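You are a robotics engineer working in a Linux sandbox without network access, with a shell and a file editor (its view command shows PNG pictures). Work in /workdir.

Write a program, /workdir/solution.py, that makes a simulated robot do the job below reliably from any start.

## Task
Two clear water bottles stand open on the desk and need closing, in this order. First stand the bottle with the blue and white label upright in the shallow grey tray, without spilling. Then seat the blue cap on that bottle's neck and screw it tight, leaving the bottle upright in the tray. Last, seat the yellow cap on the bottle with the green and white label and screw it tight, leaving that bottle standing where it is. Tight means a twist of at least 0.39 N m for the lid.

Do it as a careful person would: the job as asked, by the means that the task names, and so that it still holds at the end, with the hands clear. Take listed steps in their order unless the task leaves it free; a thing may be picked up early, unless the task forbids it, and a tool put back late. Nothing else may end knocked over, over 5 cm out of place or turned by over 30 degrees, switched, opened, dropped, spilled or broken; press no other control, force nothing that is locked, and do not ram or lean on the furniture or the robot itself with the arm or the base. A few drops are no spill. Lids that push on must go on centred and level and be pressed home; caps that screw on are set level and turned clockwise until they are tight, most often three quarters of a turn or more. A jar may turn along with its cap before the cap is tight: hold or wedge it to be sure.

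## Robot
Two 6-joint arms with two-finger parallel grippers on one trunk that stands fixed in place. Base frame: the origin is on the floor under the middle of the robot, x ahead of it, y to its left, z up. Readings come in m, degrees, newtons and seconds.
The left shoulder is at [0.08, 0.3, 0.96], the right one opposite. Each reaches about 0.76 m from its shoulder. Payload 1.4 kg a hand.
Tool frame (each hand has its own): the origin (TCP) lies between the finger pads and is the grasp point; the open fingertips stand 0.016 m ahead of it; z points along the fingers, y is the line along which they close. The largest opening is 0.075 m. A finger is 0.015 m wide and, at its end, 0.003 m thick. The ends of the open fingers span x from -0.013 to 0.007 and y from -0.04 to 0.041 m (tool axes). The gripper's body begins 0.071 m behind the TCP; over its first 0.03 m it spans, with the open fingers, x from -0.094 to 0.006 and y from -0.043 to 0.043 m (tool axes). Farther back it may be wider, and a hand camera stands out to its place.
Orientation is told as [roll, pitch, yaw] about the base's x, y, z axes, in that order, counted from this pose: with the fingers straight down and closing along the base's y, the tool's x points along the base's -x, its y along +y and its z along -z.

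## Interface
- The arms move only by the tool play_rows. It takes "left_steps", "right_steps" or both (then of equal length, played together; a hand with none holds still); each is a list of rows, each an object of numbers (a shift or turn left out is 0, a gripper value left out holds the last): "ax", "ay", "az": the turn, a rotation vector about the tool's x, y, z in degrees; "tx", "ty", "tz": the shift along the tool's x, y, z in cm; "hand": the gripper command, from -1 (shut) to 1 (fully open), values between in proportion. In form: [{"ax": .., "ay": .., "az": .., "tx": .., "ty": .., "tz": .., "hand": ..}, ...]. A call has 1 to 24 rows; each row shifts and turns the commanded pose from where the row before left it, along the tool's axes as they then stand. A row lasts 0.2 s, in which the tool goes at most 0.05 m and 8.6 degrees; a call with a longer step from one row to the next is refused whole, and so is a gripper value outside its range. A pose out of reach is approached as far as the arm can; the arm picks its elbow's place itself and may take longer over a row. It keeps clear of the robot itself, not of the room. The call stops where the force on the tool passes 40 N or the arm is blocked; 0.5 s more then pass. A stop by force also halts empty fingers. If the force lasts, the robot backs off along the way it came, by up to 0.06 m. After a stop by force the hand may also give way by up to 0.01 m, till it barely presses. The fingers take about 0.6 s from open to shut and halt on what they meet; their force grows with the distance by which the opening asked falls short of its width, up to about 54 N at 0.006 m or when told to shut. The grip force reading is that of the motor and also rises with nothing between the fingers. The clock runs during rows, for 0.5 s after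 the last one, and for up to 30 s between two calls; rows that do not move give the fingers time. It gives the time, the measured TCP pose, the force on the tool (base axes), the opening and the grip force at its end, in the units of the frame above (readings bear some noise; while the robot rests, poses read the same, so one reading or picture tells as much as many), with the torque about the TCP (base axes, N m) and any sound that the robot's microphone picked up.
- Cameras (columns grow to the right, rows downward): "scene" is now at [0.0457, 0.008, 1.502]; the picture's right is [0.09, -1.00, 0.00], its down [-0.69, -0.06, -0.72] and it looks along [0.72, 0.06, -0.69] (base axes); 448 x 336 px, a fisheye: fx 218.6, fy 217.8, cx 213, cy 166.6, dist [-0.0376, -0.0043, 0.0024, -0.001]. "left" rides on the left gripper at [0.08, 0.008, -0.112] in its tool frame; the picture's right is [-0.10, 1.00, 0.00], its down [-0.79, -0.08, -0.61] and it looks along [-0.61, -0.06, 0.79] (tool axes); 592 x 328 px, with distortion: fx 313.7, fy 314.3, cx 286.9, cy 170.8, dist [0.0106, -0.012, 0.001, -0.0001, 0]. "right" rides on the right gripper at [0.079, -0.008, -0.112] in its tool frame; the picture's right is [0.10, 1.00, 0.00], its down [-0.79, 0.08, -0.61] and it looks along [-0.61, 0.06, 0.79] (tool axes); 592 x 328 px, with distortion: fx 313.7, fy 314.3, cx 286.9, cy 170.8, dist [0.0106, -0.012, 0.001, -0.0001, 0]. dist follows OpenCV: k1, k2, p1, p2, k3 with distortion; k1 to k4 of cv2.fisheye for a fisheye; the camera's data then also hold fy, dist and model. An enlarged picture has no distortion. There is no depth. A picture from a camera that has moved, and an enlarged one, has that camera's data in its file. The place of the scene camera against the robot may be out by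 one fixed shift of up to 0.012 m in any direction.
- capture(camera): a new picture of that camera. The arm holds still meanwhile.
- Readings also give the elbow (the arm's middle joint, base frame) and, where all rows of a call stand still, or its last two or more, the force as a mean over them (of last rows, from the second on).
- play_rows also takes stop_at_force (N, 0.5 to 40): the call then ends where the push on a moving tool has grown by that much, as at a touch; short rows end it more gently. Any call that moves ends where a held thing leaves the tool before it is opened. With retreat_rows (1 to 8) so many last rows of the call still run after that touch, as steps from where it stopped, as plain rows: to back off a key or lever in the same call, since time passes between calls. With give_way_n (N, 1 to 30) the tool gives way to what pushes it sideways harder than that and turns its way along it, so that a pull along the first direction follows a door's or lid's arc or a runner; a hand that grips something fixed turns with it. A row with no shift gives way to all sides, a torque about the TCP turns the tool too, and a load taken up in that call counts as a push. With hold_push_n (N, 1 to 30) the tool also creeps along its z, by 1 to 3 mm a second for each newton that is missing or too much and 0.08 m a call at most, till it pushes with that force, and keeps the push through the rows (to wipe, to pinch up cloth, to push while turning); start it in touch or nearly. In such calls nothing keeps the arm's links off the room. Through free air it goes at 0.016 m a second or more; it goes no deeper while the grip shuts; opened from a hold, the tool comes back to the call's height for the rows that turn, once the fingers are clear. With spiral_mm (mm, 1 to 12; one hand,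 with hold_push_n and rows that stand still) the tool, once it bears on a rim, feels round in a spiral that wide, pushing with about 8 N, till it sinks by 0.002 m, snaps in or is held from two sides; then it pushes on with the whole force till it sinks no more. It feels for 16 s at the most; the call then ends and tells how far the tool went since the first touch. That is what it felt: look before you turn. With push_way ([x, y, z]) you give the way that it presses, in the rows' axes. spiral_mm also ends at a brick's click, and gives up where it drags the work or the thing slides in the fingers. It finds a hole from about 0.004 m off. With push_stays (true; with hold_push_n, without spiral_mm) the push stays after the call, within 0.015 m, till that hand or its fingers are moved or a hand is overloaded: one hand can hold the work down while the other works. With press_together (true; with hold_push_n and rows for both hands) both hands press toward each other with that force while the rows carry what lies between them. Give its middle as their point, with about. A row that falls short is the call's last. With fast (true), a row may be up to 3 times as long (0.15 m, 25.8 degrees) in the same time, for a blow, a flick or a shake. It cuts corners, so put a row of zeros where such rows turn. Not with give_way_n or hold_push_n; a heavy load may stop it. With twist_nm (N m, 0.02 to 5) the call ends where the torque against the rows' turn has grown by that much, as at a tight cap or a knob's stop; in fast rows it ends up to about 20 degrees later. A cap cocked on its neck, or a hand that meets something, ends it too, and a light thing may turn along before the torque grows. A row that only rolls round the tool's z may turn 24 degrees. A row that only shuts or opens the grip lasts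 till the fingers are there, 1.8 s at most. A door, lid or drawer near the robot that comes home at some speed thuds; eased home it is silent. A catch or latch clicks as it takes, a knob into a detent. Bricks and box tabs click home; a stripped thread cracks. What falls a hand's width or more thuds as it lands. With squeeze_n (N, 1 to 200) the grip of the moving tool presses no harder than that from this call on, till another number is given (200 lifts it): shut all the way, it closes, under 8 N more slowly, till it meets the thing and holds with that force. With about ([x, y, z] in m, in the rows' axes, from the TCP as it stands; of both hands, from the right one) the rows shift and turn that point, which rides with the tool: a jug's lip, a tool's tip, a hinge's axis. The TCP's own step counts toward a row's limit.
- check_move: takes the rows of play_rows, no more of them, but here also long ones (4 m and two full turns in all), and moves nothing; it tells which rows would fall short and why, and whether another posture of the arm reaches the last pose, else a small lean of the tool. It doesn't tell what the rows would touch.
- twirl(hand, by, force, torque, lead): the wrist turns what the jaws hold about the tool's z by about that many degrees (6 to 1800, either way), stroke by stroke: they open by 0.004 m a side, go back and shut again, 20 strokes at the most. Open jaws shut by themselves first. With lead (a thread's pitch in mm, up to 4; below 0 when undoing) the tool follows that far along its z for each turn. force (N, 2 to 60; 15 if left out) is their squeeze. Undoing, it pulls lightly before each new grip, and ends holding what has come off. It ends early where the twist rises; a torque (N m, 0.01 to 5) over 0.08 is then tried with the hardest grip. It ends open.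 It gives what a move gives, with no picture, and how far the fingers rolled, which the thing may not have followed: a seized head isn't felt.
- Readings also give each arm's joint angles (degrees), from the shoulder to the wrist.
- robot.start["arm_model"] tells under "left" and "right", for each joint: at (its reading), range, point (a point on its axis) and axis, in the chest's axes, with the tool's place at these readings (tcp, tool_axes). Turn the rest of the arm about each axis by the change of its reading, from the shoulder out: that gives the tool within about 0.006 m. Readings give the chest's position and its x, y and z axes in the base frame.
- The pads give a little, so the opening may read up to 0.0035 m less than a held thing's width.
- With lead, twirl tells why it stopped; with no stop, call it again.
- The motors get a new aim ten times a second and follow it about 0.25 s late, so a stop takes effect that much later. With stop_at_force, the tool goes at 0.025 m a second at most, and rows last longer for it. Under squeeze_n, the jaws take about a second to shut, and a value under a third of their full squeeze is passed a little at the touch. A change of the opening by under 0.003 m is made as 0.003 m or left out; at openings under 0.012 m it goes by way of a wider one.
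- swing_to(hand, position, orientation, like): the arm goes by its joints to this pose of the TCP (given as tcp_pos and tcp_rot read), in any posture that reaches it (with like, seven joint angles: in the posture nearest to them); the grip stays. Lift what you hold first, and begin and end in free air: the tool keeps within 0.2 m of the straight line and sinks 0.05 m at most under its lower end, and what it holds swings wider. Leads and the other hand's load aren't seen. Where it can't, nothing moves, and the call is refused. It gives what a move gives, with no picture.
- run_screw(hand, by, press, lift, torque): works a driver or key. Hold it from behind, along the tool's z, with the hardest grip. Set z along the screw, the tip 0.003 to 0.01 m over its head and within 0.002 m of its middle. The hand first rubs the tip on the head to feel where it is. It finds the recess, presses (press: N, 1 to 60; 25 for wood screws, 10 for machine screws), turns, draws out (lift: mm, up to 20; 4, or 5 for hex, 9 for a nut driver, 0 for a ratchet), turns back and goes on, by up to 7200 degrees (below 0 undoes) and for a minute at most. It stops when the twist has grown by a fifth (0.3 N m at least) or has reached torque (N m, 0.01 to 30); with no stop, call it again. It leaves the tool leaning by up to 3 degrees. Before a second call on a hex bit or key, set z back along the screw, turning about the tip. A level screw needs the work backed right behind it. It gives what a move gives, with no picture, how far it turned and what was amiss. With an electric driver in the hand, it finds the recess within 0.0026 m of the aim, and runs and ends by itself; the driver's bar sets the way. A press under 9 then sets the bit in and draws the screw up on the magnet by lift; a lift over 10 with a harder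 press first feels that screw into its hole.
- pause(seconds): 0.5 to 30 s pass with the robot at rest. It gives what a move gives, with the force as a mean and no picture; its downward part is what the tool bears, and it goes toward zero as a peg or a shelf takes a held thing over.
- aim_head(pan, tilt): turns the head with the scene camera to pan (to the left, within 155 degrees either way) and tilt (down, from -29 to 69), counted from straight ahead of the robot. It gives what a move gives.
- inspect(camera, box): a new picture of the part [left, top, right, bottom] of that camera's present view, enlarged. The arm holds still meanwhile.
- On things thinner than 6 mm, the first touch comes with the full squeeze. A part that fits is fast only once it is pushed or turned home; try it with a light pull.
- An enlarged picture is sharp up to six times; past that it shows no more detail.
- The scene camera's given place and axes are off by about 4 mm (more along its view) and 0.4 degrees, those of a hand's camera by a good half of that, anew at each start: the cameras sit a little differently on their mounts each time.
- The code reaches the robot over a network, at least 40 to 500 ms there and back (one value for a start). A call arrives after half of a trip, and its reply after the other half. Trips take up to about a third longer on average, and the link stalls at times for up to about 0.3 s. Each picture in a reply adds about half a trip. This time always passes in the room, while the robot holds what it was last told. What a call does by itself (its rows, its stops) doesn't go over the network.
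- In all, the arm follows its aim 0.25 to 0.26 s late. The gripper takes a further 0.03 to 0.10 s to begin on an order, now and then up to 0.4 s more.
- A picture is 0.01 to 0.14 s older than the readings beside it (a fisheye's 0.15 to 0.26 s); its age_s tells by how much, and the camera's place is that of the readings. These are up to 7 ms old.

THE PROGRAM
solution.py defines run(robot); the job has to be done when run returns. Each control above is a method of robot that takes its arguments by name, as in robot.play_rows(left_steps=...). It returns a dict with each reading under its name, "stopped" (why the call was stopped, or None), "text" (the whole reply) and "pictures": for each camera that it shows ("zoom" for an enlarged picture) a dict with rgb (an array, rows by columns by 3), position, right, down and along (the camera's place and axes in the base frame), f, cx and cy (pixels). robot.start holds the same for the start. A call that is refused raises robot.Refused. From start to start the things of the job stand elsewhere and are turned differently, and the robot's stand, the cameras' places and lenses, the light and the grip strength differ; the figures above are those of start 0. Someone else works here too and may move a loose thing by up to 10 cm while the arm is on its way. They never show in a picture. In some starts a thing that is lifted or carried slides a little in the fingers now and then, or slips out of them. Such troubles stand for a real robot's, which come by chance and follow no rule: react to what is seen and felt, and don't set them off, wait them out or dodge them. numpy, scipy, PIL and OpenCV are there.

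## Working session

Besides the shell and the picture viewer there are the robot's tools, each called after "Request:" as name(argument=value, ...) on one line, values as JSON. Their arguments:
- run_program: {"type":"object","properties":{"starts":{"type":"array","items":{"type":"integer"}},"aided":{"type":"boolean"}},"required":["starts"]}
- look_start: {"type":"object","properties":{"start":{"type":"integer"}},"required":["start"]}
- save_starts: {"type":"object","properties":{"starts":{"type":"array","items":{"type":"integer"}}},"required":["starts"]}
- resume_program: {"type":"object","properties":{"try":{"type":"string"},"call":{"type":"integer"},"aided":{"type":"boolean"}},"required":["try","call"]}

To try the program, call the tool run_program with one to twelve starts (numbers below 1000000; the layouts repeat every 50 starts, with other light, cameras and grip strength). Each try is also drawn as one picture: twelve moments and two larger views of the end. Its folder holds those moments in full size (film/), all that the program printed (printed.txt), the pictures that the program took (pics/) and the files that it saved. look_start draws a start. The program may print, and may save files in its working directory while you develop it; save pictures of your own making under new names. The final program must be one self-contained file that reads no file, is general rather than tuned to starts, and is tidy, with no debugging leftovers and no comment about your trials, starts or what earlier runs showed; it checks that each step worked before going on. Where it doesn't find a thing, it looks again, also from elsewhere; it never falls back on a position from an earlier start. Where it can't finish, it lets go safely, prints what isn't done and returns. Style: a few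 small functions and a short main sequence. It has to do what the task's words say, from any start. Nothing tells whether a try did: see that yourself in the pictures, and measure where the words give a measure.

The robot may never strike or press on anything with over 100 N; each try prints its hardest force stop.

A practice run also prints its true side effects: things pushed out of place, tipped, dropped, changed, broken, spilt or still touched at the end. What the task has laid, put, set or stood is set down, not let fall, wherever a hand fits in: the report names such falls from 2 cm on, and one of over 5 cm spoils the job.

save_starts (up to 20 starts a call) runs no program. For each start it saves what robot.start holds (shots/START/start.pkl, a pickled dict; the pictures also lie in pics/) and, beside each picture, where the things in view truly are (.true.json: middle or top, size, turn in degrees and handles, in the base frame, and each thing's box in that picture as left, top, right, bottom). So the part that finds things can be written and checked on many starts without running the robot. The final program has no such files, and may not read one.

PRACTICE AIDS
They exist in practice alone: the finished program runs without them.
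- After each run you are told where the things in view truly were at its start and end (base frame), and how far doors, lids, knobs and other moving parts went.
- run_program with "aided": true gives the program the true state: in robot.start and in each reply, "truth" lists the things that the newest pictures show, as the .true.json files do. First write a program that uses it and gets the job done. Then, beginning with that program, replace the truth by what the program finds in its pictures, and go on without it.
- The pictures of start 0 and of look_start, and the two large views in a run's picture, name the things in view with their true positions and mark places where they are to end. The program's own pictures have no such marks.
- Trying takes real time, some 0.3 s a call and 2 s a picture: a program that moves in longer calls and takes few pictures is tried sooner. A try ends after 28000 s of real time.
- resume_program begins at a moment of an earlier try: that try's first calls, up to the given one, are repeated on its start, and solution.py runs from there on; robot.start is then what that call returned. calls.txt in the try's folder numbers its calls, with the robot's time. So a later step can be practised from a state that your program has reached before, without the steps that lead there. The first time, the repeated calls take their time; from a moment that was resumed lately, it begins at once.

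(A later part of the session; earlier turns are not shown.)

```bash
cd /workdir; sed -n 830,1300p solution.py
```

```text
    if score < HOPELESS:
        raise Trouble('there is no room to carry the blue bottle')
    return rig.arms[side], heading, hold, way


def slide(arm, hold):
    """How far the carried bottle has slid down in the fingers, by its label; 0.03 where that or its weight is gone."""
    drops = np.linspace(-0.01, 0.03, 81)
    places = arm.pose[0] + (LABEL_Z - hold[1] - drops)[:, None] * UP
    view = arm.rig.look(arm.side, places[-1], 0.05)
    edge = view.match(label_shape('blue', 0.001)[:1], places, view.facing(places, UP))[:, 0]
    borne = arm.pose[0][2] - arm.aim[0][2] < 0.011
    return drops[np.argmax(edge)] if borne and edge.max() > 0.15 else drops[-1]


def set_down(arm, height):
    """Lowers the bottle until the hand is at this height over the desk, hands its weight over and lets go."""
    arm.shift((DESK + height - 0.002 - arm.aim[0][2]) * UP, 0.003)
    arm.bear(-0.5)
    arm.grip(WIDE)
    arm.bear(0)
    arm.rig.feet['blue'] = np.r_[arm.pose[0][:2], DESK]


def carry(arm, hold, way, tray):
    """Carries the bottle in short legs and gives how far it has slid; if far, it is set down off the tray."""
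    off = np.array([off_tray(tray, p) for p, _ in way])
    clear = np.flatnonzero(off >= min(off.max(), BESIDE))
    for at in range(0, len(way), LEG):
        drop = slide(arm, hold)
        if drop > 0.012:
            nearest = clear[np.argmin(abs(clear - (at - LEG / 2)))]
            arm.go(shifted(way[nearest], (at not in clear) * drop * UP), 0.008)
            set_down(arm, hold[1] + drop)
            raise Trouble('the blue bottle slid in the fingers')
        arm.play(arm.joints_at([shifted(pose, drop * UP) for pose in way[at:at + LEG + 1]]))
    return drop


def centre_over_tray(arm, height, tray):
    """Moves the bottle, held at this height, until the head sees it upright over the tray; says if it does."""
    for _ in range(4):
        label = arm.pose[0] + (LABEL_Z - height) * UP
        view = arm.rig.look('scene', label - 0.02 * UP, 0.15)
        seen, _, edges = fit_tray(view, *tray)
        half = partial(bottle_shape, 'blue', side=view.facing(label[None], UP)[0, 1] @ arm.pose[1][:, 2])
        middle, up, quality = fit(view, half, label, view.box(label, 0.002, 0.025, 0.007), 7, COARSE)
        if np.sort(edges)[2] < 0.5 or np.any(quality < [0.04, 0.08, -1, 0.4, -1]):
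            return False
        miss = (seen - middle + LABEL_Z * up) * [1, 1, 0]
        if np.all(np.abs(tray[1][:2] @ miss) < [0.015, 0.003]) and up[2] > 0.998:
            return True
        righting = turn(0.6 * np.cross(up, UP))
        arm.reach((arm.pose[0] + miss + height * (righting @ up - up), righting @ arm.pose[1]), 0.002)
    return False


def stand_in_tray(rig):
    """Stands the blue bottle upright in the tray, unless the head sees that it does so already."""
    views = survey(rig)
    tray = search(rig, views, 'tray', find_tray)
    if off_tray(tray, rig.feet['blue']) < 0.006 - BOTTLE_R and rig.ups['blue'][2] > UPRIGHT:
        return True
    arm, heading, hold, way = plan_carry(rig, tray)
    grip_bottle(arm, 'blue', heading, hold)
    arm.bear(BOTTLE_WEIGHT)
    arm.go(way[0], 0.003)
    height = hold[1] + carry(arm, hold, way, tray)
    if off_tray(tray, way[-1][0]) > 0:
        set_down(arm, height)
    elif centre_over_tray(arm, height, tray):
        set_down(arm, height + TRAY_FLOOR)
    else:
        set_down(arm, hold[1] + carry(arm, hold, way[::-1], tray))
        raise Trouble('the blue bottle and the tray are not where they should be')
    return False


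# ---------------------------------------------------------------- handling a cap

LEAN = 35  # of the hand that screws
ABOVE = 0.06


def cap_pose(centre, heading, lean, back=0.0):
    """The pose with the fingertips on the desk round a cap, drawn back along the fingers."""
    axes = tool_axes(heading, lean)
    return centre + 0.011 * (UP - np.sin(np.radians(lean)) * level(heading)) - back * axes[:, 2], axes


def plan_pick(arm, centre, leans):
    """Merit, heading and lean of a roomy way to take a cap."""
    obstacles, ahead = arm.rig.obstacles(arm.side), bearing(arm.side, centre)
    plans = [(merit(arm.side, [cap_pose(centre, ahead + off, lean, back) for back in (0, ABOVE / 2, ABOVE)],
                    NARROW, obstacles) - 1e-4 * abs(off), ahead + off, lean)
             for lean in leans for off in range(-120, 121, 5)]
    return arm.rig.choose(plans)


def holds_cap(arm):
    return abs(arm.read('gripper_width') - 2 * CAP_R) < 0.003


def check_cap_held(arm, tone):
    if not holds_cap(arm):
        raise Trouble(f'the {tone} cap is not in the {arm.side} hand')


def come_to_cap(arm, tone, centre, heading, lean):
    """Brings the open fingers round a cap, guided by the hand's camera."""
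    far, near = (cap_pose(centre, heading, lean, back) for back in (ABOVE, 0.025))
    arm.grip(NARROW)
    arm.home_in('cap', tone, centre, far, near, 0.8)
    arm.around = 'cap'
    arm.reach(cap_pose(centre + 0.005 * UP, heading, lean))


def take_cap(arm, tone, centre, plan):
    """Picks a cap off the desk; gives its middle in the tool frame."""
    score, heading, lean = plan
    if score < HOPELESS:
        raise Trouble(f'there is no room to take the {tone} cap')
    come_to_cap(arm, tone, centre, heading, lean)
    grasp = cap_pose(centre, heading, lean)
    arm.land()
    seen, _ = arm.see('cap at hand', tone, centre, (0, 0.01, 0.01))
    if np.linalg.norm((seen - centre + grasp[0] - arm.pose[0])[:2]) > 0.007:
        raise Trouble(f'the {arm.side} hand missed the {tone} cap')
    held = arm.in_hand(seen)
    arm.grip(0, squeeze_n=200)
    check_cap_held(arm, tone)
    arm.cap_from = tone, centre, lean
    arm.go(cap_pose(centre, heading, lean, ABOVE), 0.008)
    check_cap_held(arm, tone)
    return held


def put_cap(arm, tone, centre, lean):
    """Lays the cap that was taken with this lean down on the desk."""
    _, heading, _ = plan_pick(arm, centre, [lean])
    above = cap_pose(centre, heading, lean, ABOVE)
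    arm.travel(arm.joints_at([above])[0])
    arm.reach(cap_pose(centre, heading, lean, 0.02), 0.002)
    arm.land()
    arm.grip(NARROW + 0.01)
    arm.around, arm.cap_from, arm.rig.caps[tone] = None, None, centre
    arm.go(above)


def free_spots(rig):
    """Places for a cap on the strip of desk between the two bottles."""
    first, second = rig.feet.values()
    spots = [spot + [ahead, 0, CAP_H / 2] for spot in np.linspace(first, second, 11) for ahead in (0, 0.05)]
    return [spot for spot in spots if min(np.linalg.norm(spot - first), np.linalg.norm(spot - second)) > 0.09]


def fetch_cap(driver, tone, views):
    """Takes a cap with the lean for screwing; where there is no room for that, it is first moved into the open."""
    rig = driver.rig
    centre = rig.caps.pop(tone) if tone in rig.caps else search(rig, views, f'{tone} cap', partial(find_cap, tone))
    direct = plan_pick(driver, centre, [LEAN])[0]
    if direct < 0.012:
        plan, side = max((plan_pick(arm, centre, range(-30, 41, 10)), arm.side) for arm in rig.arms.values())
        if plan[0] > direct + 0.005:
            arm, lean = rig.arms[side], plan[2]
            spot = max(free_spots(rig), default=centre,
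                       key=lambda spot: plan_pick(arm, spot, [lean])[0] + plan_pick(driver, spot, [LEAN])[0])
            take_cap(arm, tone, centre, plan)
            put_cap(arm, tone, spot, lean)
            arm.park()
            centre = rig.caps.pop(tone)
    return take_cap(driver, tone, centre, plan_pick(driver, centre, [LEAN]))


# ---------------------------------------------------------------- closing a bottle

STROKE, TWIST, HOLD_DOWN = 50, 0.6, 4.0  # degrees, N m, N
ON_RIM, DOWN, SHUT = 0.0205, 0.0165, 0.012  # the cap's middle over the ring's: on the rim, at most seated and shut
TOO_FAR = {'blue': 0.0, 'yellow': 0.007}  # the pale ring looks smaller than it is, and so farther off
USUAL_HOLD = np.array([0.001, 0.0, 0.013])


def over_neck(ring, held, heading, rise):
    axes = tool_axes(heading, LEAN)
    return ring + rise * UP - axes @ held, axes


def plan_closing(driver, label):
    """The heading at which the driving hand begins its strokes, and the other hand's heading and hold."""
    rig, holder = driver.rig, OTHER[driver.side]
    foot, plans = rig.feet[label], []
    holds = sorted(((score, heading, hold) for hold in HOLDS
                    for score, heading in hold_options(holder, foot, hold, rig.obstacles(holder, but=label))))
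    for score, heading, hold in holds[-30:]:
        holding = arm_balls(holder, joints_for(holder, [hold_pose(foot, heading, hold)]), WIDE)[0]
        for off in range(-50, 51, 10):
            start = bearing(driver.side, foot) + off + STROKE / 2
            poses = [over_neck(foot + RING_Z * UP, USUAL_HOLD, start - part * STROKE, rise)
                     for part in (0, 0.5, 1) for rise in (0, 0.05)]
            turning = merit(driver.side, poses, NARROW, np.vstack(rig.bottles(label) + [holding])) - 1e-4 * abs(off)
            plans.append((min(score, turning) + 0.2 * (score + turning), start, heading, hold))
    score, start, heading, hold = rig.choose(plans)
    if score < HOPELESS:
        raise Trouble(f'there is no room to close the {label} bottle')
    return start, heading, hold


def hold_down(arm, label, heading, hold):
    grip_bottle(arm, label, heading, hold)
    arm.bear(-HOLD_DOWN)


def beside_neck(ring, held, heading):
    """A pose near the neck from which the held cap does not hide it."""
    return shifted(over_neck(ring, held, heading, 0.05), 0.05 * level(heading + 90) - 0.03 * level(heading))


def line_up(arm, tone, ring, held, heading):
    """Brings the cap over the neck, guided by the hand's camera; gives its middle in the tool frame."""
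    check_cap_held(arm, tone)
    arm.home_in('ring', tone, ring, beside_neck(ring, held, heading), over_neck(ring, held, heading, 0.037), 0.25)
    check_cap_held(arm, tone)
    return arm.in_hand(arm.see('cap at hand', tone, arm.point(held), (0, 0.01, 0.01), 10)[0])


def ring_from_cap(arm, tone, held):
    """The way from the held cap to the ring, taken to be equally far ahead, and the line of sight to the ring."""
    check_cap_held(arm, tone)
    place = arm.point(held)
    view = arm.rig.look(arm.side, place - 0.01 * UP, 0.036)
    cap, _, quality = fit(view, partial(cap_shape, tone), place, view.box(place, 0, 0.008, 0.0028), 10, FINEST)
    box = view.facing(cap[None], UP)[0] * [[0], [0.008], [0.012]]
    ring, _, edges = fit(view, partial(ring_shape, tone), cap - ON_RIM * UP, box, 3, FINE)
    if min(quality.mean(), *edges[:2]) < 0.2:
        raise Trouble(f'the {tone} cap is not over the neck')
    return ring - cap, unit(ring - view.position)


def rub(arm, centre):
    """Bears down harder and goes round in shrinking circles, twisting the cap to and fro about its middle."""
    pose = shifted(arm.aim, -0.008 * UP)
    way = [shifted(swung(pose, centre, 10 * np.sin(11 * np.pi * t)), 0.008 * min(8 * t, 1 - t) * level(1080 * t))
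           for t in np.linspace(0, 1, 46)]
    arm.play(arm.joints_at(way))


def stroke(arm, centre, home):
    """Turns the cap clockwise about its middle, which ends over `home`; says whether it came tight."""
    drift = (home - centre) * [1, 1, 0] - 0.002 * UP
    way = [shifted(swung(arm.aim, centre, -t * STROKE), t * drift) for t in np.linspace(0, 1, 14)[1:]]
    return arm.play(arm.joints_at(way), twist_nm=TWIST)


def catches(arm, tone, held):
    """Gives the cap a first turn and a light pull; says whether it stays down, and else levels the hand by the ring."""
    centre, height = arm.point(held), arm.pose[0][2]
    arm.go(shifted(arm.pose, -0.006 * UP), 0.002)
    stroke(arm, centre, centre)
    arm.shift((height + 0.016 - arm.aim[0][2]) * UP, 0.004)
    if arm.pose[0][2] > height + 0.011 or -ring_from_cap(arm, tone, held)[0][2] > DOWN:
        arm.right(arm.see('ring', tone, centre - 0.014 * UP, (0.002, 0.012, 0.012), 10)[1], 0.7)
        return False
    arm.shift(-0.018 * UP, 0.004)
    return True


def seat(arm, tone, ring, held, heading):
    """Sets the cap down and rubs it round until it drops onto the neck; gives its middle once the thread holds it.

    One camera tells distance poorly, but a cap that rests on the rim is at a known height over the ring,
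    which fixes the ring on its line of sight.
    """
    aim, rim = ring - TOO_FAR[tone] * level(heading), 0.0
    for _ in range(9):
        arm.reach(over_neck(aim, held, heading, ON_RIM + 0.008), 0.0015)
        arm.go(over_neck(aim, held, heading, ON_RIM + 0.002), 0.002)
        arm.land()
        rim = max(rim, arm.point(held)[2])
        rub(arm, arm.point(held))
        way, sight = ring_from_cap(arm, tone, held)
        centre = arm.point(held)
        if -way[2] > DOWN or np.linalg.norm(way[:2]) > 0.003:
            aim = aim + way - sight * (way[2] + ON_RIM) / sight[2]
        elif catches(arm, tone, held):
            return centre
        aim[2] = rim - ON_RIM
        arm.shift((rim + 0.008 - arm.point(held)[2] + arm.pose[0][2] - arm.aim[0][2]) * UP, 0.004)
    raise Trouble(f'the {tone} cap does not go onto the neck')


def regrip(arm, tone, centre, heading):
    """Lets go of the cap, swings back to the heading and takes it again; gives its middle, also in the tool frame."""
    arm.grip(NARROW + 0.006)
    grasp = cap_pose(centre - 0.003 * UP, heading, LEAN)
    angle = np.degrees(turn_of(arm.aim[1] @ grasp[1].T)[2])
    arm.play(arm.joints_at([swung(grasp, centre, t * angle) for t in np.linspace(1, 0, 8)]))
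    centre, _ = arm.see('cap at hand', tone, centre, (0.003, 0.01, 0.01))
    arm.reach(cap_pose(centre - 0.003 * UP, heading, LEAN), 0.0015)
    held = arm.in_hand(centre) * [1, 0, 1]
    arm.grip(0, squeeze_n=200)
    check_cap_held(arm, tone)
    return centre, held


def screw_tight(arm, tone, home, heading):
    """Turns the cap stroke by stroke until the twist stops two strokes running; says whether it is right down."""
    centre, was_tight = home, False
    for _ in range(14):
        centre, held = regrip(arm, tone, centre, heading)
        tight = stroke(arm, centre, home)
        if tight and was_tight:
            return -ring_from_cap(arm, tone, held)[0][2] < SHUT
        if tight:
            arm.rig.arms[OTHER[arm.side]].bear(-HOLD_DOWN)  # the stop has ended its push
        was_tight = tight
    raise Trouble(f'the {tone} cap does not come tight')


def close_bottle(label, rig):
    """Seats a bottle's cap, unless it sits there already, and screws it tight while the other hand holds the bottle."""
    tone, views = CAP_OF[label], survey(rig)
    leftmost = max(rig.feet, key=lambda name: rig.feet[name][1])
    driver = rig.arms['left' if label == leftmost else 'right']
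    holder = rig.arms[OTHER[driver.side]]
    ring = rig.feet[label] + (RING_Z + (TRAY_FLOOR if label == 'blue' else 0)) * UP
    start, heading, hold = plan_closing(driver, label)
    if label in rig.capped and find_cap(tone, rig, 'scene', views) is not None:
        rig.capped.remove(label)
    if label in rig.capped:
        hold_down(holder, label, heading, hold)
        centre = ring + SHUT * UP
        come_to_cap(driver, tone, centre, start, LEAN)
    else:
        held = fetch_cap(driver, tone, views)
        driver.travel(driver.joints_at([beside_neck(ring, held, start)])[0])
        hold_down(holder, label, heading, hold)
        centre = seat(driver, tone, ring, line_up(driver, tone, ring, held, start), start)
        rig.capped.add(label)
        driver.cap_from = None
    return screw_tight(driver, tone, centre, start)


# ---------------------------------------------------------------- the job

def clear_hand(arm):
    """Lays down or lets go of what the hand holds, and parks the arm."""
    if arm.cap_from is not None and holds_cap(arm):
        put_cap(arm, *arm.cap_from)
    elif arm.around == 'bottle':
        release_bottle(arm)
    elif arm.around == 'cap':
        arm.grip(NARROW + 0.006)
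        arm.around = arm.cap_from = None
        arm.shift(-0.04 * arm.aim[1][:, 2])
    arm.park()
    return True


def attempt(rig, action, tries):
    """Does an action until it reports success, and says whether it did."""
    for _ in range(tries):
        try:
            if action():
                return True
        except (Trouble, rig.robot.Refused) as trouble:
            print('trouble:', trouble)
    return False


def with_clear_hands(rig, step):
    """Does a step and, however it goes, clears both hands after it."""
    try:
        return step(rig)
    finally:
        rig.setbacks += 1
        for arm in sorted(rig.arms.values(), key=lambda arm: arm.around == 'bottle'):
            attempt(rig, partial(clear_hand, arm), 3)


def run(robot):
    rig = Rig(robot)
    steps = [('get a clear view of the desk', Rig.unfold),
             ('stand the blue bottle in the tray', stand_in_tray),
             ('close the blue bottle', partial(close_bottle, 'blue')),
             ('leave the blue bottle upright in the tray', stand_in_tray),
             ('close the green bottle', partial(close_bottle, 'green')),
             ('leave both bottles standing', stand_in_tray)]
    while steps and attempt(rig, partial(with_clear_hands, rig, steps[0][1]), 8):
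        steps, rig.setbacks = steps[1:], 0
    print('not done: ' + '; '.join(name for name, _ in steps) if steps else 'all done')
```

Request:
run_program(starts=[424,428,429,430,431,432,433,434,435,437,438,439])

```text
start 424: the program ran to its end; ended at 507 s after 316 calls; force stops 0; side effects: none; picture: runs/050_start424/film.png
truly, at the start (base frame, m): water bottle middle [0.565, 0.019, 0.866], turned -64.0 degrees; grey battery tray top [0.43, -0.16, 0.763], turned 0.0 degrees; water bottle middle [0.401, 0.19, 0.866], turned 3.0 degrees; lid middle [0.53, -0.24, 0.766], turned -90.0 degrees; grey battery tray middle [0.43, -0.16, 0.766], turned 0.0 degrees; lid middle [0.53, 0.23, 0.766], turned -90.0 degrees; motor switch middle [0.693, 0.369, 0.782], slid to 0.0 (shut 0.0, open 0.012); yellow bell button middle [0.702, 0.273, 0.779], slid to -0.0 (shut 0.0, open 0.002); soldering iron middle [0.711, -0.205, 0.799], turned -90.0 degrees; green practice board middle [0.645, -0.085, 0.774], turned -90.0 degrees; steel board holder middle [0.645, -0.085, 0.767], turned -90.0 degrees; soldering iron rest middle [0.71, -0.19, 0.783], turned -90.0 degrees; transistor bag middle [0.657, 0.5, 0.765]; test button middle [0.676, 0.088, 0.78], slid to -0.0 (shut 0.0, open 0.002); experiment board middle [0.75, 0.31, 0.78], turned -87.0 degrees; yellow battery tester middle [0.695, 0.105, 0.774], turned -94.0 degrees
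truly, at the end (base frame, m): water bottle middle [0.434, -0.166, 0.87], turned -72.0 degrees; grey battery tray top [0.433, -0.16, 0.763], turned 0.0 degrees; water bottle middle [0.396, 0.202, 0.866], turned 1.0 degrees; lid middle [0.396, 0.202, 0.97], turned 72.0 degrees; lid middle [0.434, -0.166, 0.974], turned -59.0 degrees; grey battery tray middle [0.433, -0.16, 0.766], turned 0.0 degrees
truly, parts that move: motor switch slides from 0 (shut) to 12 (open) mm: 0 at the start, 0 to 0 on the way, 0 at the end; yellow bell button slides from 0 (shut) to 2 (open) mm: -0 at the start, -0 to -0 on the way, -0 at the end; test button slides from 0 (shut) to 2 (open) mm: -0 at the start, -0 to -0 on the way, -0 at the end; top desk drawer slides from 0 (shut) to 360 (open) mm: 0 at the start, 0 to 0 on the way, 0 at the end; kitchen scale tare button slides from 0 (shut) to 2 (open) mm: -0 at the start, -0 to -0 on the way, -0 at the end; yellow propeller turns from 0 (shut) to 360 (open) degrees: -0 at the start, -0 to -0 on the way, -0 at the end; tester contact spring slides from 0 (shut) to 2 (open) mm: -0 at the start, -0 to -0 on the way, -0 at the end; second bay contact spring slides from 0 (shut) to 2 (open) mm: -0 at the start, -0 to -0 on the way, -0 at the end
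all done

start 428: the program ran to its end; ended at 462 s after 297 calls; force stops 0; side effects: none; picture: runs/050_start428/film.png
truly, at the start (base frame, m): water bottle middle [0.585, 0.027, 0.866], turned 62.0 degrees; grey battery tray top [0.48, -0.11, 0.763], turned 0.0 degrees; water bottle middle [0.469, 0.058, 0.866], turned 48.0 degrees; lid middle [0.58, 0.28, 0.766], turned -90.0 degrees; grey battery tray middle [0.48, -0.11, 0.766], turned 0.0 degrees; test button middle [0.726, 0.138, 0.78], slid to -0.0 (shut 0.0, open 0.002); soldering iron middle [0.761, -0.155, 0.799], turned -90.0 degrees; top desk drawer middle [0.585, -0.519, 0.618], slid to 0.0 (shut 0.0, open 0.36); empty white reel middle [0.635, -0.595, 0.772], turned -70.0 degrees; yellow battery tester middle [0.745, 0.155, 0.774], turned -94.0 degrees; soldering iron rest middle [0.76, -0.14, 0.783], turned -90.0 degrees; transistor bag middle [0.707, 0.55, 0.765]; green practice board middle [0.695, -0.035, 0.774], turned -90.0 degrees; steel board holder middle [0.695, -0.035, 0.767], turned -90.0 degrees; experiment board middle [0.8, 0.36, 0.78], turned -87.0 degrees
truly, at the end (base frame, m): water bottle middle [0.492, -0.115, 0.87], turned 55.0 degrees; grey battery tray top [0.483, -0.111, 0.763], turned 0.0 degrees; water bottle middle [0.471, 0.063, 0.866], turned 48.0 degrees; lid middle [0.492, -0.115, 0.974], turned 13.0 degrees; lid middle [0.471, 0.063, 0.97], turned -21.0 degrees; grey battery tray middle [0.483, -0.111, 0.766], turned 0.0 degrees
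truly, parts that move: test button slides from 0 (shut) to 2 (open) mm: -0 at the start, -0 to -0 on the way, -0 at the end; top desk drawer slides from 0 (shut) to 360 (open) mm: 0 at the start, 0 to 0 on the way, 0 at the end; yellow propeller turns from 0 (shut) to 360 (open) degrees: -0 at the start, -0 to -0 on the way, -0 at the end; yellow bell button slides from 0 (shut) to 2 (open) mm: -0 at the start, -0 to -0 on the way, -0 at the end; second bay contact spring slides from 0 (shut) to 2 (open) mm: -0 at the start, -0 to -0 on the way, -0 at the end; first bay contact spring slides from 0 (shut) to 2 (open) mm: -0 at the start, -0 to -0 on the way, -0 at the end; tester contact spring slides from 0 (shut) to 2 (open) mm: -0 at the start, -0 to -0 on the way, -0 at the end; servo dial turns from 0 (shut) to 180 (open) degrees: 0 at the start, 0 to 0 on the way, 0 at the end
all done

start 429: the program ran to its end; ended at 542 s after 329 calls; force stops 0; side effects: none; picture: runs/050_start429/film.png
truly, at the start (base frame, m): water bottle middle [0.555, 0.016, 0.866], turned 179.0 degrees; grey battery tray top [0.38, -0.16, 0.763], turned 0.0 degrees; water bottle middle [0.465, 0.113, 0.866], turned 132.0 degrees; lid middle [0.48, -0.24, 0.766], turned -90.0 degrees; lid middle [0.48, 0.23, 0.766], turned -90.0 degrees; grey battery tray middle [0.38, -0.16, 0.766], turned 0.0 degrees; servo dial middle [0.652, 0.32, 0.79], turned to 0.0 degrees (shut 0.0, open 180.0); motor switch middle [0.643, 0.369, 0.782], slid to 0.0 (shut 0.0, open 0.012); yellow bell button middle [0.652, 0.273, 0.779], slid to -0.0 (shut 0.0, open 0.002); soldering iron middle [0.661, -0.205, 0.799], turned -90.0 degrees; soldering iron rest middle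 [0.66, -0.19, 0.783], turned -90.0 degrees; transistor bag middle [0.607, 0.5, 0.765]; green practice board middle [0.595, -0.085, 0.774], turned -90.0 degrees; steel board holder middle [0.595, -0.085, 0.767], turned -90.0 degrees; experiment board middle [0.7, 0.31, 0.78], turned -87.0 degrees; yellow battery tester middle [0.645, 0.105, 0.774], turned -94.0 degrees
truly, at the end (base frame, m): water bottle middle [0.391, -0.165, 0.87], turned -177.0 degrees; grey battery tray top [0.384, -0.16, 0.763], turned 0.0 degrees; water bottle middle [0.463, 0.119, 0.866], turned 131.0 degrees; lid middle [0.391, -0.165, 0.974], turned -51.0 degrees; lid middle [0.463, 0.119, 0.97], turned 62.0 degrees; grey battery tray middle [0.384, -0.16, 0.766], turned 0.0 degrees; motor switch middle [0.643, 0.369, 0.782], slid to 0.0 (shut 0.0, open 0.012); servo dial middle [0.652, 0.32, 0.79], turned to 0.0 degrees (shut 0.0, open 180.0); transistor bag middle [0.607, 0.5, 0.765]; soldering iron middle [0.661, -0.205, 0.799], turned -90.0 degrees; yellow bell button middle [0.652, 0.273, 0.779], slid to -0.0 (shut 0.0, open 0.002)
truly, parts that move: servo dial turns from 0 (shut) to 180 (open) degrees: 0 at the start, 0 to 0 on the way, 0 at the end; motor switch slides from 0 (shut) to 12 (open) mm: 0 at the start, 0 to 0 on the way, 0 at the end; yellow bell button slides from 0 (shut) to 2 (open) mm: -0 at the start, -0 to -0 on the way, -0 at the end; kitchen scale tare button slides from 0 (shut) to 2 (open) mm: -0 at the start, -0 to -0 on the way, -0 at the end; top desk drawer slides from 0 (shut) to 360 (open) mm: 0 at the start, 0 to 0 on the way, 0 at the end; board power switch slides from 0 (shut) to 12 (open) mm: 0 at the start, 0 to 0 on the way, 0 at the end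; yellow propeller turns from 0 (shut) to 360 (open) degrees: -0 at the start, -0 to -0 on the way, -0 at the end; second bay contact spring slides from 0 (shut) to 2 (open) mm: -0 at the start, -0 to -0 on the way, -0 at the end
trouble: the blue bottle slid in the fingers
all done

start 430: the program ran to its end; ended at 504 s after 341 calls; force stops 0; side effects: none; picture: runs/050_start430/film.png
truly, at the start (base frame, m): water bottle middle [0.527, -0.039, 0.866], turned 48.0 degrees; grey battery tray top [0.43, -0.16, 0.763], turned 0.0 degrees; water bottle middle [0.41, 0.044, 0.866], turned 32.0 degrees; lid middle [0.53, -0.24, 0.766], turned -90.0 degrees; grey battery tray middle [0.43, -0.16, 0.766], turned 0.0 degrees; lid middle [0.53, 0.23, 0.766], turned -90.0 degrees; yellow bell button middle [0.702, 0.273, 0.779], slid to -0.0 (shut 0.0, open 0.002); soldering iron middle [0.711, -0.205, 0.799], turned -90.0 degrees; green practice board middle [0.645, -0.085, 0.774], turned -90.0 degrees; steel board holder middle [0.645, -0.085, 0.767], turned -90.0 degrees; soldering iron rest middle [0.71, -0.19, 0.783], turned -90.0 degrees; transistor bag middle [0.657, 0.5, 0.765]; yellow battery tester middle [0.695, 0.105, 0.774], turned -94.0 degrees; experiment board middle [0.75, 0.31, 0.78], turned -87.0 degrees; top desk drawer middle [0.535, -0.569, 0.618], slid to 0.0 (shut 0.0, open 0.36); blue nine volt battery middle [0.797, 0.411, 0.801], turned -87.0 degrees
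truly, at the end (base frame, m): water bottle middle [0.44, -0.166, 0.87], turned 42.0 degrees; grey battery tray top [0.434, -0.161, 0.763], turned 0.0 degrees; water bottle middle [0.409, 0.048, 0.866], turned 44.0 degrees; lid middle [0.44, -0.166, 0.974], turned -52.0 degrees; lid middle [0.409, 0.048, 0.97], turned -4.0 degrees; grey battery tray middle [0.434, -0.161, 0.766], turned 0.0 degrees
truly, parts that move: yellow bell button slides from 0 (shut) to 2 (open) mm: -0 at the start, -0 to -0 on the way, -0 at the end; top desk drawer slides from 0 (shut) to 360 (open) mm: 0 at the start, 0 to 0 on the way, 0 at the end; second bay contact spring slides from 0 (shut) to 2 (open) mm: -0 at the start, -0 to -0 on the way, -0 at the end; first bay contact spring slides from 0 (shut) to 2 (open) mm: -0 at the start, -0 to -0 on the way, -0 at the end; test button slides from 0 (shut) to 2 (open) mm: -0 at the start, -0 to -0 on the way, -0 at the end; tester contact spring slides from 0 (shut) to 2 (open) mm: -0 at the start, -0 to -0 on the way, -0 at the end; yellow propeller turns from 0 (shut) to 360 (open) degrees: -0 at the start, -0 to -0 on the way, -0 at the end; enter key slides from 0 (shut) to 2 (open) mm: -0 at the start, -0 to -0 on the way, -0 at the end
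trouble: the blue bottle slid in the fingers
all done

start 431: the program ran to its end; ended at 744 s after 425 calls; force stops 0; side effects: none; picture: runs/050_start431/film.png
truly, at the start (base frame, m): water bottle middle [0.597, -0.036, 0.866], turned 70.0 degrees; grey battery tray top [0.43, -0.21, 0.763], turned 0.0 degrees; water bottle middle [0.452, 0.128, 0.866], turned 167.0 degrees; grey battery tray middle [0.43, -0.21, 0.766], turned 0.0 degrees; lid middle [0.53, -0.29, 0.766], turned -90.0 degrees; green practice board middle [0.645, -0.135, 0.774], turned -90.0 degrees; steel board holder middle [0.645, -0.135, 0.767], turned -90.0 degrees; servo dial middle [0.702, 0.27, 0.79], turned to 0.0 degrees (shut 0.0, open 180.0); soldering iron middle [0.711, -0.255, 0.799], turned -90.0 degrees; yellow bell button middle [0.702, 0.223, 0.779], slid to -0.0 (shut 0.0, open 0.002); soldering iron rest middle [0.71, -0.24, 0.783], turned -90.0 degrees; experiment board middle [0.75, 0.26, 0.78], turned -87.0 degrees; yellow battery tester middle [0.695, 0.055, 0.774], turned -94.0 degrees; blue nine volt battery middle [0.797, 0.361, 0.801], turned -87.0 degrees; top desk drawer middle [0.535, -0.619, 0.618], slid to 0.0 (shut 0.0, open 0.36); white battery charger middle [0.77, -0.085, 0.777], turned -88.0 degrees
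truly, at the end (base frame, m): water bottle middle [0.433, -0.222, 0.87], turned 50.0 degrees; grey battery tray top [0.431, -0.219, 0.763], turned -1.0 degrees; water bottle middle [0.445, 0.132, 0.866], turned -180.0 degrees; lid middle [0.433, -0.222, 0.974], turned -63.0 degrees; lid middle [0.445, 0.132, 0.97], turned 139.0 degrees; grey battery tray middle [0.431, -0.219, 0.766], turned -1.0 degrees
truly, parts that move: servo dial turns from 0 (shut) to 180 (open) degrees: 0 at the start, 0 to 0 on the way, 0 at the end; yellow bell button slides from 0 (shut) to 2 (open) mm: -0 at the start, -0 to -0 on the way, -0 at the end; top desk drawer slides from 0 (shut) to 360 (open) mm: 0 at the start, 0 to 0 on the way, 0 at the end; second bay contact spring slides from 0 (shut) to 2 (open) mm: -0 at the start, -0 to -0 on the way, -0 at the end; first bay contact spring slides from 0 (shut) to 2 (open) mm: -0 at the start, -0 to -0 on the way, -0 at the end; test button slides from 0 (shut) to 2 (open) mm: -0 at the start, -0 to -0 on the way, -0 at the end; yellow propeller turns from 0 (shut) to 360 (open) degrees: -0 at the start, -0 to -0 on the way, -0 at the end; tester contact spring slides from 0 (shut) to 2 (open) mm: -0 at the start, -0 to -0 on the way, -0 at the end
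trouble: the blue bottle slid in the fingers
all done

start 432: the program ran to its end; ended at 540 s after 296 calls; force stops 0; side effects: none; picture: runs/050_start432/film.png
truly, at the start (base frame, m): water bottle middle [0.534, -0.062, 0.866], turned -74.0 degrees; grey battery tray top [0.43, -0.16, 0.763], turned 0.0 degrees; water bottle middle [0.431, 0.017, 0.866], turned 34.0 degrees; lid middle [0.53, -0.24, 0.766], turned -90.0 degrees; grey battery tray middle [0.43, -0.16, 0.766], turned 0.0 degrees; lid middle [0.53, 0.23, 0.766], turned -90.0 degrees; yellow bell button middle [0.702, 0.273, 0.779], slid to -0.0 (shut 0.0, open 0.002); soldering iron middle [0.711, -0.205, 0.799], turned -90.0 degrees; green practice board middle [0.645, -0.085, 0.774], turned -90.0 degrees; steel board holder middle [0.645, -0.085, 0.767], turned -90.0 degrees; soldering iron rest middle [0.71, -0.19, 0.783], turned -90.0 degrees; experiment board middle [0.75, 0.31, 0.78], turned -87.0 degrees; yellow battery tester middle [0.695, 0.105, 0.774], turned -94.0 degrees; top desk drawer middle [0.535, -0.569, 0.618], slid to 0.0 (shut 0.0, open 0.36); kitchen scale tare button middle [0.674, -0.575, 0.779], slid to -0.0 (shut 0.0, open 0.002); empty white reel middle [0.585, -0.645, 0.772], turned -70.0 degrees
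truly, at the end (base frame, m): water bottle middle [0.436, -0.167, 0.87], turned -79.0 degrees; water bottle middle [0.427, 0.027, 0.866], turned 43.0 degrees; lid middle [0.436, -0.167, 0.974], turned -53.0 degrees; lid middle [0.427, 0.027, 0.97], turned 1.0 degrees; grey battery tray middle [0.435, -0.161, 0.766], turned -1.0 degrees
truly, parts that move: yellow bell button slides from 0 (shut) to 2 (open) mm: -0 at the start, -0 to -0 on the way, -0 at the end; top desk drawer slides from 0 (shut) to 360 (open) mm: 0 at the start, 0 to 0 on the way, 0 at the end; kitchen scale tare button slides from 0 (shut) to 2 (open) mm: -0 at the start, -0 to -0 on the way, -0 at the end; first bay contact spring slides from 0 (shut) to 2 (open) mm: -0 at the start, -0 to -0 on the way, -0 at the end; test button slides from 0 (shut) to 2 (open) mm: -0 at the start, -0 to -0 on the way, -0 at the end; tester contact spring slides from 0 (shut) to 2 (open) mm: -0 at the start, -0 to -0 on the way, -0 at the end; yellow propeller turns from 0 (shut) to 360 (open) degrees: -0 at the start, -0 to -0 on the way, -0 at the end; second bay contact spring slides from 0 (shut) to 2 (open) mm: -0 at the start, -0 to -0 on the way, -0 at the end
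all done

start 433: the program ran to its end; ended at 486 s after 296 calls; force stops 0; side effects: none; picture: runs/050_start433/film.png
truly, at the start (base frame, m): water bottle middle [0.499, -0.012, 0.866], turned -87.0 degrees; grey battery tray top [0.43, -0.16, 0.763], turned 0.0 degrees; water bottle middle [0.432, 0.098, 0.866], turned -50.0 degrees; lid middle [0.53, -0.24, 0.766], turned -90.0 degrees; grey battery tray middle [0.43, -0.16, 0.766], turned 0.0 degrees; lid middle [0.53, 0.23, 0.766], turned -90.0 degrees; yellow bell button middle [0.702, 0.273, 0.779], slid to -0.0 (shut 0.0, open 0.002); soldering iron middle [0.711, -0.205, 0.799], turned -90.0 degrees; green practice board middle [0.645, -0.085, 0.774], turned -90.0 degrees; steel board holder middle [0.645, -0.085, 0.767], turned -90.0 degrees; soldering iron rest middle [0.71, -0.19, 0.783], turned -90.0 degrees; transistor bag middle [0.657, 0.5, 0.765]; test button middle [0.676, 0.088, 0.78], slid to -0.0 (shut 0.0, open 0.002); yellow battery tester middle [0.695, 0.105, 0.774], turned -94.0 degrees; experiment board middle [0.75, 0.31, 0.78], turned -87.0 degrees; top desk drawer middle [0.535, -0.569, 0.618], slid to 0.0 (shut 0.0, open 0.36)
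truly, at the end (base frame, m): water bottle middle [0.43, -0.167, 0.87], turned -105.0 degrees; water bottle middle [0.432, 0.099, 0.866], turned -54.0 degrees; lid middle [0.43, -0.167, 0.974], turned -66.0 degrees; lid middle [0.432, 0.099, 0.97], turned -6.0 degrees; grey battery tray middle [0.431, -0.162, 0.766], turned 0.0 degrees
truly, parts that move: yellow bell button slides from 0 (shut) to 2 (open) mm: -0 at the start, -0 to -0 on the way, -0 at the end; test button slides from 0 (shut) to 2 (open) mm: -0 at the start, -0 to -0 on the way, -0 at the end; top desk drawer slides from 0 (shut) to 360 (open) mm: 0 at the start, 0 to 0 on the way, 0 at the end; kitchen scale tare button slides from 0 (shut) to 2 (open) mm: -0 at the start, -0 to -0 on the way, -0 at the end; yellow propeller turns from 0 (shut) to 360 (open) degrees: -0 at the start, -0 to -0 on the way, -0 at the end; tester contact spring slides from 0 (shut) to 2 (open) mm: -0 at the start, -0 to -0 on the way, -0 at the end; servo dial turns from 0 (shut) to 180 (open) degrees: 0 at the start, 0 to 0 on the way, 0 at the end; second bay contact spring slides from 0 (shut) to 2 (open) mm: -0 at the start, -0 to -0 on the way, -0 at the end
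all done

start 434: the program ran to its end; ended at 501 s after 320 calls; force stops 0; side effects: none; picture: runs/050_start434/film.png
truly, at the start (base frame, m): water bottle middle [0.478, 0.014, 0.866], turned -53.0 degrees; grey battery tray top [0.43, -0.11, 0.763], turned 0.0 degrees; water bottle middle [0.391, 0.239, 0.866], turned 37.0 degrees; lid middle [0.53, 0.28, 0.766], turned -90.0 degrees; lid middle [0.53, -0.19, 0.766], turned -90.0 degrees; grey battery tray middle [0.43, -0.11, 0.766], turned 0.0 degrees; yellow bell button middle [0.702, 0.323, 0.779], slid to -0.0 (shut 0.0, open 0.002); servo dial middle [0.702, 0.37, 0.79], turned to 0.0 degrees (shut 0.0, open 180.0); test button middle [0.676, 0.138, 0.78], slid to -0.0 (shut 0.0, open 0.002); yellow battery tester middle [0.695, 0.155, 0.774], turned -94.0 degrees; experiment board middle [0.75, 0.36, 0.78], turned -87.0 degrees; yellow propeller middle [0.8, 0.27, 0.806], turned to -0.0 degrees (shut 0.0, open 360.0); transistor bag middle [0.657, 0.55, 0.765]; soldering iron middle [0.711, -0.155, 0.799], turned -90.0 degrees; empty white reel middle [0.585, -0.595, 0.772], turned -70.0 degrees; top desk drawer middle [0.535, -0.519, 0.618], slid to 0.0 (shut 0.0, open 0.36)
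truly, at the end (base frame, m): water bottle middle [0.431, -0.118, 0.87], turned -64.0 degrees; water bottle middle [0.381, 0.248, 0.866], turned 46.0 degrees; lid middle [0.381, 0.248, 0.97], turned 64.0 degrees; lid middle [0.431, -0.118, 0.974], turned -52.0 degrees; grey battery tray middle [0.431, -0.115, 0.766], turned 0.0 degrees
truly, parts that move: yellow bell button slides from 0 (shut) to 2 (open) mm: -0 at the start, -0 to -0 on the way, -0 at the end; servo dial turns from 0 (shut) to 180 (open) degrees: 0 at the start, 0 to 0 on the way, 0 at the end; test button slides from 0 (shut) to 2 (open) mm: -0 at the start, -0 to -0 on the way, -0 at the end; yellow propeller turns from 0 (shut) to 360 (open) degrees: -0 at the start, -0 to -0 on the way, -0 at the end; top desk drawer slides from 0 (shut) to 360 (open) mm: 0 at the start, 0 to 0 on the way, 0 at the end; second bay contact spring slides from 0 (shut) to 2 (open) mm: -0 at the start, -0 to -0 on the way, -0 at the end; first bay contact spring slides from 0 (shut) to 2 (open) mm: -0 at the start, -0 to -0 on the way, -0 at the end; tester contact spring slides from 0 (shut) to 2 (open) mm: -0 at the start, -0 to -0 on the way, -0 at the end
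trouble: the blue bottle slid in the fingers
all done

start 435: the program ran to its end; ended at 471 s after 310 calls; force stops 0; side effects: none; picture: runs/050_start435/film.png
truly, at the start (base frame, m): water bottle middle [0.454, -0.077, 0.866], turned -133.0 degrees; grey battery tray top [0.43, -0.21, 0.763], turned 0.0 degrees; water bottle middle [0.382, 0.173, 0.866], turned 53.0 degrees; grey battery tray middle [0.43, -0.21, 0.766], turned 0.0 degrees; lid middle [0.53, -0.29, 0.766], turned -90.0 degrees; lid middle [0.53, 0.18, 0.766], turned -90.0 degrees; green practice board middle [0.645, -0.135, 0.774], turned -90.0 degrees; steel board holder middle [0.645, -0.135, 0.767], turned -90.0 degrees; servo dial middle [0.702, 0.27, 0.79], turned to 0.0 degrees (shut 0.0, open 180.0); soldering iron middle [0.711, -0.255, 0.799], turned -90.0 degrees; yellow bell button middle [0.702, 0.223, 0.779], slid to -0.0 (shut 0.0, open 0.002); soldering iron rest middle [0.71, -0.24, 0.783], turned -90.0 degrees; experiment board middle [0.75, 0.26, 0.78], turned -87.0 degrees; test button middle [0.676, 0.038, 0.78], slid to -0.0 (shut 0.0, open 0.002); yellow battery tester middle [0.695, 0.055, 0.774], turned -94.0 degrees; blue nine volt battery middle [0.797, 0.361, 0.801], turned -87.0 degrees
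truly, at the end (base frame, m): water bottle middle [0.437, -0.22, 0.87], turned -136.0 degrees; grey battery tray top [0.43, -0.215, 0.763], turned 0.0 degrees; water bottle middle [0.376, 0.179, 0.866], turned 55.0 degrees; lid middle [0.437, -0.22, 0.974], turned -55.0 degrees; lid middle [0.376, 0.179, 0.97], turned 65.0 degrees; grey battery tray middle [0.43, -0.215, 0.766], turned 0.0 degrees
truly, parts that move: servo dial turns from 0 (shut) to 180 (open) degrees: 0 at the start, 0 to 0 on the way, 0 at the end; yellow bell button slides from 0 (shut) to 2 (open) mm: -0 at the start, -0 to -0 on the way, -0 at the end; test button slides from 0 (shut) to 2 (open) mm: -0 at the start, -0 to -0 on the way, -0 at the end; top desk drawer slides from 0 (shut) to 360 (open) mm: 0 at the start, 0 to 0 on the way, 0 at the end; kitchen scale tare button slides from 0 (shut) to 2 (open) mm: -0 at the start, -0 to -0 on the way, -0 at the end; tester contact spring slides from 0 (shut) to 2 (open) mm: -0 at the start, -0 to -0 on the way, -0 at the end; yellow propeller turns from 0 (shut) to 360 (open) degrees: -0 at the start, -0 to -0 on the way, -0 at the end; second bay contact spring slides from 0 (shut) to 2 (open) mm: -0 at the start, -0 to -0 on the way, -0 at the end
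all done

start 437: the program ran to its end; ended at 562 s after 344 calls; force stops 0; side effects: none; picture: runs/050_start437/film.png
truly, at the start (base frame, m): water bottle middle [0.548, -0.075, 0.866], turned -143.0 degrees; grey battery tray top [0.43, -0.21, 0.763], turned 0.0 degrees; water bottle middle [0.418, 0.142, 0.866], turned -92.0 degrees; grey battery tray middle [0.43, -0.21, 0.766], turned 0.0 degrees; lid middle [0.53, -0.29, 0.766], turned -90.0 degrees; green practice board middle [0.645, -0.135, 0.774], turned -90.0 degrees; steel board holder middle [0.645, -0.135, 0.767], turned -90.0 degrees; soldering iron middle [0.711, -0.255, 0.799], turned -90.0 degrees; yellow bell button middle [0.702, 0.223, 0.779], slid to -0.0 (shut 0.0, open 0.002); soldering iron rest middle [0.71, -0.24, 0.783], turned -90.0 degrees; experiment board middle [0.75, 0.26, 0.78], turned -87.0 degrees; yellow battery tester middle [0.695, 0.055, 0.774], turned -94.0 degrees; blue nine volt battery middle [0.797, 0.361, 0.801], turned -87.0 degrees; enter key middle [0.697, 0.58, 0.782], slid to -0.0 (shut 0.0, open 0.002); top desk drawer middle [0.535, -0.619, 0.618], slid to 0.0 (shut 0.0, open 0.36); kitchen scale tare button middle [0.674, -0.625, 0.779], slid to -0.0 (shut 0.0, open 0.002)
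truly, at the end (base frame, m): water bottle middle [0.437, -0.221, 0.87], turned -160.0 degrees; grey battery tray top [0.432, -0.219, 0.763], turned -1.0 degrees; water bottle middle [0.412, 0.15, 0.866], turned -87.0 degrees; lid middle [0.437, -0.221, 0.974], turned -72.0 degrees; lid middle [0.412, 0.15, 0.97], turned 63.0 degrees; grey battery tray middle [0.432, -0.219, 0.766], turned -1.0 degrees
truly, parts that move: yellow bell button slides from 0 (shut) to 2 (open) mm: -0 at the start, -0 to -0 on the way, -0 at the end; enter key slides from 0 (shut) to 2 (open) mm: -0 at the start, -0 to -0 on the way, -0 at the end; top desk drawer slides from 0 (shut) to 360 (open) mm: 0 at the start, 0 to 0 on the way, 0 at the end; kitchen scale tare button slides from 0 (shut) to 2 (open) mm: -0 at the start, -0 to -0 on the way, -0 at the end; second bay contact spring slides from 0 (shut) to 2 (open) mm: -0 at the start, -0 to -0 on the way, -0 at the end; first bay contact spring slides from 0 (shut) to 2 (open) mm: -0 at the start, -0 to -0 on the way, -0 at the end; test button slides from 0 (shut) to 2 (open) mm: -0 at the start, -0 to -0 on the way, -0 at the end; tester contact spring slides from 0 (shut) to 2 (open) mm: -0 at the start, -0 to -0 on the way, -0 at the end
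all done

start 438: the program ran to its end; ended at 483 s after 316 calls; force stops 0; side effects: none; picture: runs/050_start438/film.png
truly, at the start (base frame, m): water bottle middle [0.506, -0.048, 0.866], turned -49.0 degrees; grey battery tray top [0.38, -0.16, 0.763], turned 0.0 degrees; water bottle middle [0.454, 0.074, 0.866], turned -179.0 degrees; lid middle [0.48, -0.24, 0.766], turned -90.0 degrees; lid middle [0.48, 0.23, 0.766], turned -90.0 degrees; grey battery tray middle [0.38, -0.16, 0.766], turned 0.0 degrees; motor switch middle [0.643, 0.369, 0.782], slid to 0.0 (shut 0.0, open 0.012); yellow bell button middle [0.652, 0.273, 0.779], slid to -0.0 (shut 0.0, open 0.002); soldering iron middle [0.661, -0.205, 0.799], turned -90.0 degrees; soldering iron rest middle [0.66, -0.19, 0.783], turned -90.0 degrees; green practice board middle [0.595, -0.085, 0.774], turned -90.0 degrees; steel board holder middle [0.595, -0.085, 0.767], turned -90.0 degrees; transistor bag middle [0.607, 0.5, 0.765]; experiment board middle [0.7, 0.31, 0.78], turned -87.0 degrees; yellow battery tester middle [0.645, 0.105, 0.774], turned -94.0 degrees; kitchen scale tare button middle [0.624, -0.575, 0.779], slid to -0.0 (shut 0.0, open 0.002)
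truly, at the end (base frame, m): water bottle middle [0.384, -0.17, 0.87], turned -50.0 degrees; water bottle middle [0.451, 0.08, 0.866], turned 175.0 degrees; lid middle [0.384, -0.17, 0.974], turned -64.0 degrees; lid middle [0.451, 0.08, 0.97], turned -4.0 degrees; grey battery tray middle [0.382, -0.166, 0.766], turned -1.0 degrees; motor switch middle [0.643, 0.369, 0.782], slid to 0.0 (shut 0.0, open 0.012); soldering iron middle [0.661, -0.205, 0.799], turned -90.0 degrees; transistor bag middle [0.607, 0.5, 0.765]; yellow bell button middle [0.652, 0.273, 0.779], slid to -0.0 (shut 0.0, open 0.002)
truly, parts that move: motor switch slides from 0 (shut) to 12 (open) mm: 0 at the start, 0 to 0 on the way, 0 at the end; yellow bell button slides from 0 (shut) to 2 (open) mm: -0 at the start, -0 to -0 on the way, -0 at the end; kitchen scale tare button slides from 0 (shut) to 2 (open) mm: -0 at the start, -0 to -0 on the way, -0 at the end; top desk drawer slides from 0 (shut) to 360 (open) mm: 0 at the start, 0 to 0 on the way, 0 at the end; board power switch slides from 0 (shut) to 12 (open) mm: 0 at the start, 0 to 0 on the way, 0 at the end; servo dial turns from 0 (shut) to 180 (open) degrees: 0 at the start, 0 to 0 on the way, 0 at the end; second bay contact spring slides from 0 (shut) to 2 (open) mm: -0 at the start, -0 to -0 on the way, -0 at the end; first bay contact spring slides from 0 (shut) to 2 (open) mm: -0 at the start, -0 to -0 on the way, -0 at the end
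all done

start 439: the program ran to its end; ended at 546 s after 286 calls; force stops 0; side effects: none; picture: runs/050_start439/film.png
truly, at the start (base frame, m): water bottle middle [0.53, -0.006, 0.866], turned -169.0 degrees; grey battery tray top [0.43, -0.16, 0.763], turned 0.0 degrees; water bottle middle [0.422, 0.033, 0.866], turned 70.0 degrees; lid middle [0.53, -0.24, 0.766], turned -90.0 degrees; lid middle [0.53, 0.23, 0.766], turned -90.0 degrees; grey battery tray middle [0.43, -0.16, 0.766], turned 0.0 degrees; soldering iron middle [0.711, -0.205, 0.799], turned -90.0 degrees; green practice board middle [0.645, -0.085, 0.774], turned -90.0 degrees; transistor bag middle [0.657, 0.5, 0.765]; steel board holder middle [0.645, -0.085, 0.767], turned -90.0 degrees; soldering iron rest middle [0.71, -0.19, 0.783], turned -90.0 degrees; test button middle [0.676, 0.088, 0.78], slid to -0.0 (shut 0.0, open 0.002); yellow battery tester middle [0.695, 0.105, 0.774], turned -94.0 degrees; experiment board middle [0.75, 0.31, 0.78], turned -87.0 degrees; top desk drawer middle [0.535, -0.569, 0.618], slid to 0.0 (shut 0.0, open 0.36); kitchen scale tare button middle [0.674, -0.575, 0.779], slid to -0.0 (shut 0.0, open 0.002)
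truly, at the end (base frame, m): water bottle middle [0.436, -0.169, 0.87], turned 162.0 degrees; grey battery tray top [0.433, -0.163, 0.763], turned -1.0 degrees; water bottle middle [0.421, 0.039, 0.866], turned 72.0 degrees; lid middle [0.436, -0.169, 0.974], turned -54.0 degrees; lid middle [0.421, 0.039, 0.97], turned -6.0 degrees; grey battery tray middle [0.433, -0.163, 0.766], turned -1.0 degrees
truly, parts that move: test button slides from 0 (shut) to 2 (open) mm: -0 at the start, -0 to -0 on the way, -0 at the end; top desk drawer slides from 0 (shut) to 360 (open) mm: 0 at the start, 0 to 0 on the way, 0 at the end; kitchen scale tare button slides from 0 (shut) to 2 (open) mm: -0 at the start, -0 to -0 on the way, -0 at the end; yellow propeller turns from 0 (shut) to 360 (open) degrees: -0 at the start, -0 to -0 on the way, -0 at the end; servo dial turns from 0 (shut) to 180 (open) degrees: 0 at the start, 0 to 0 on the way, 0 at the end; second bay contact spring slides from 0 (shut) to 2 (open) mm: -0 at the start, -0 to -0 on the way, -0 at the end; first bay contact spring slides from 0 (shut) to 2 (open) mm: -0 at the start, -0 to -0 on the way, -0 at the end; tester contact spring slides from 0 (shut) to 2 (open) mm: -0 at the start, -0 to -0 on the way, -0 at the end
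all done
```

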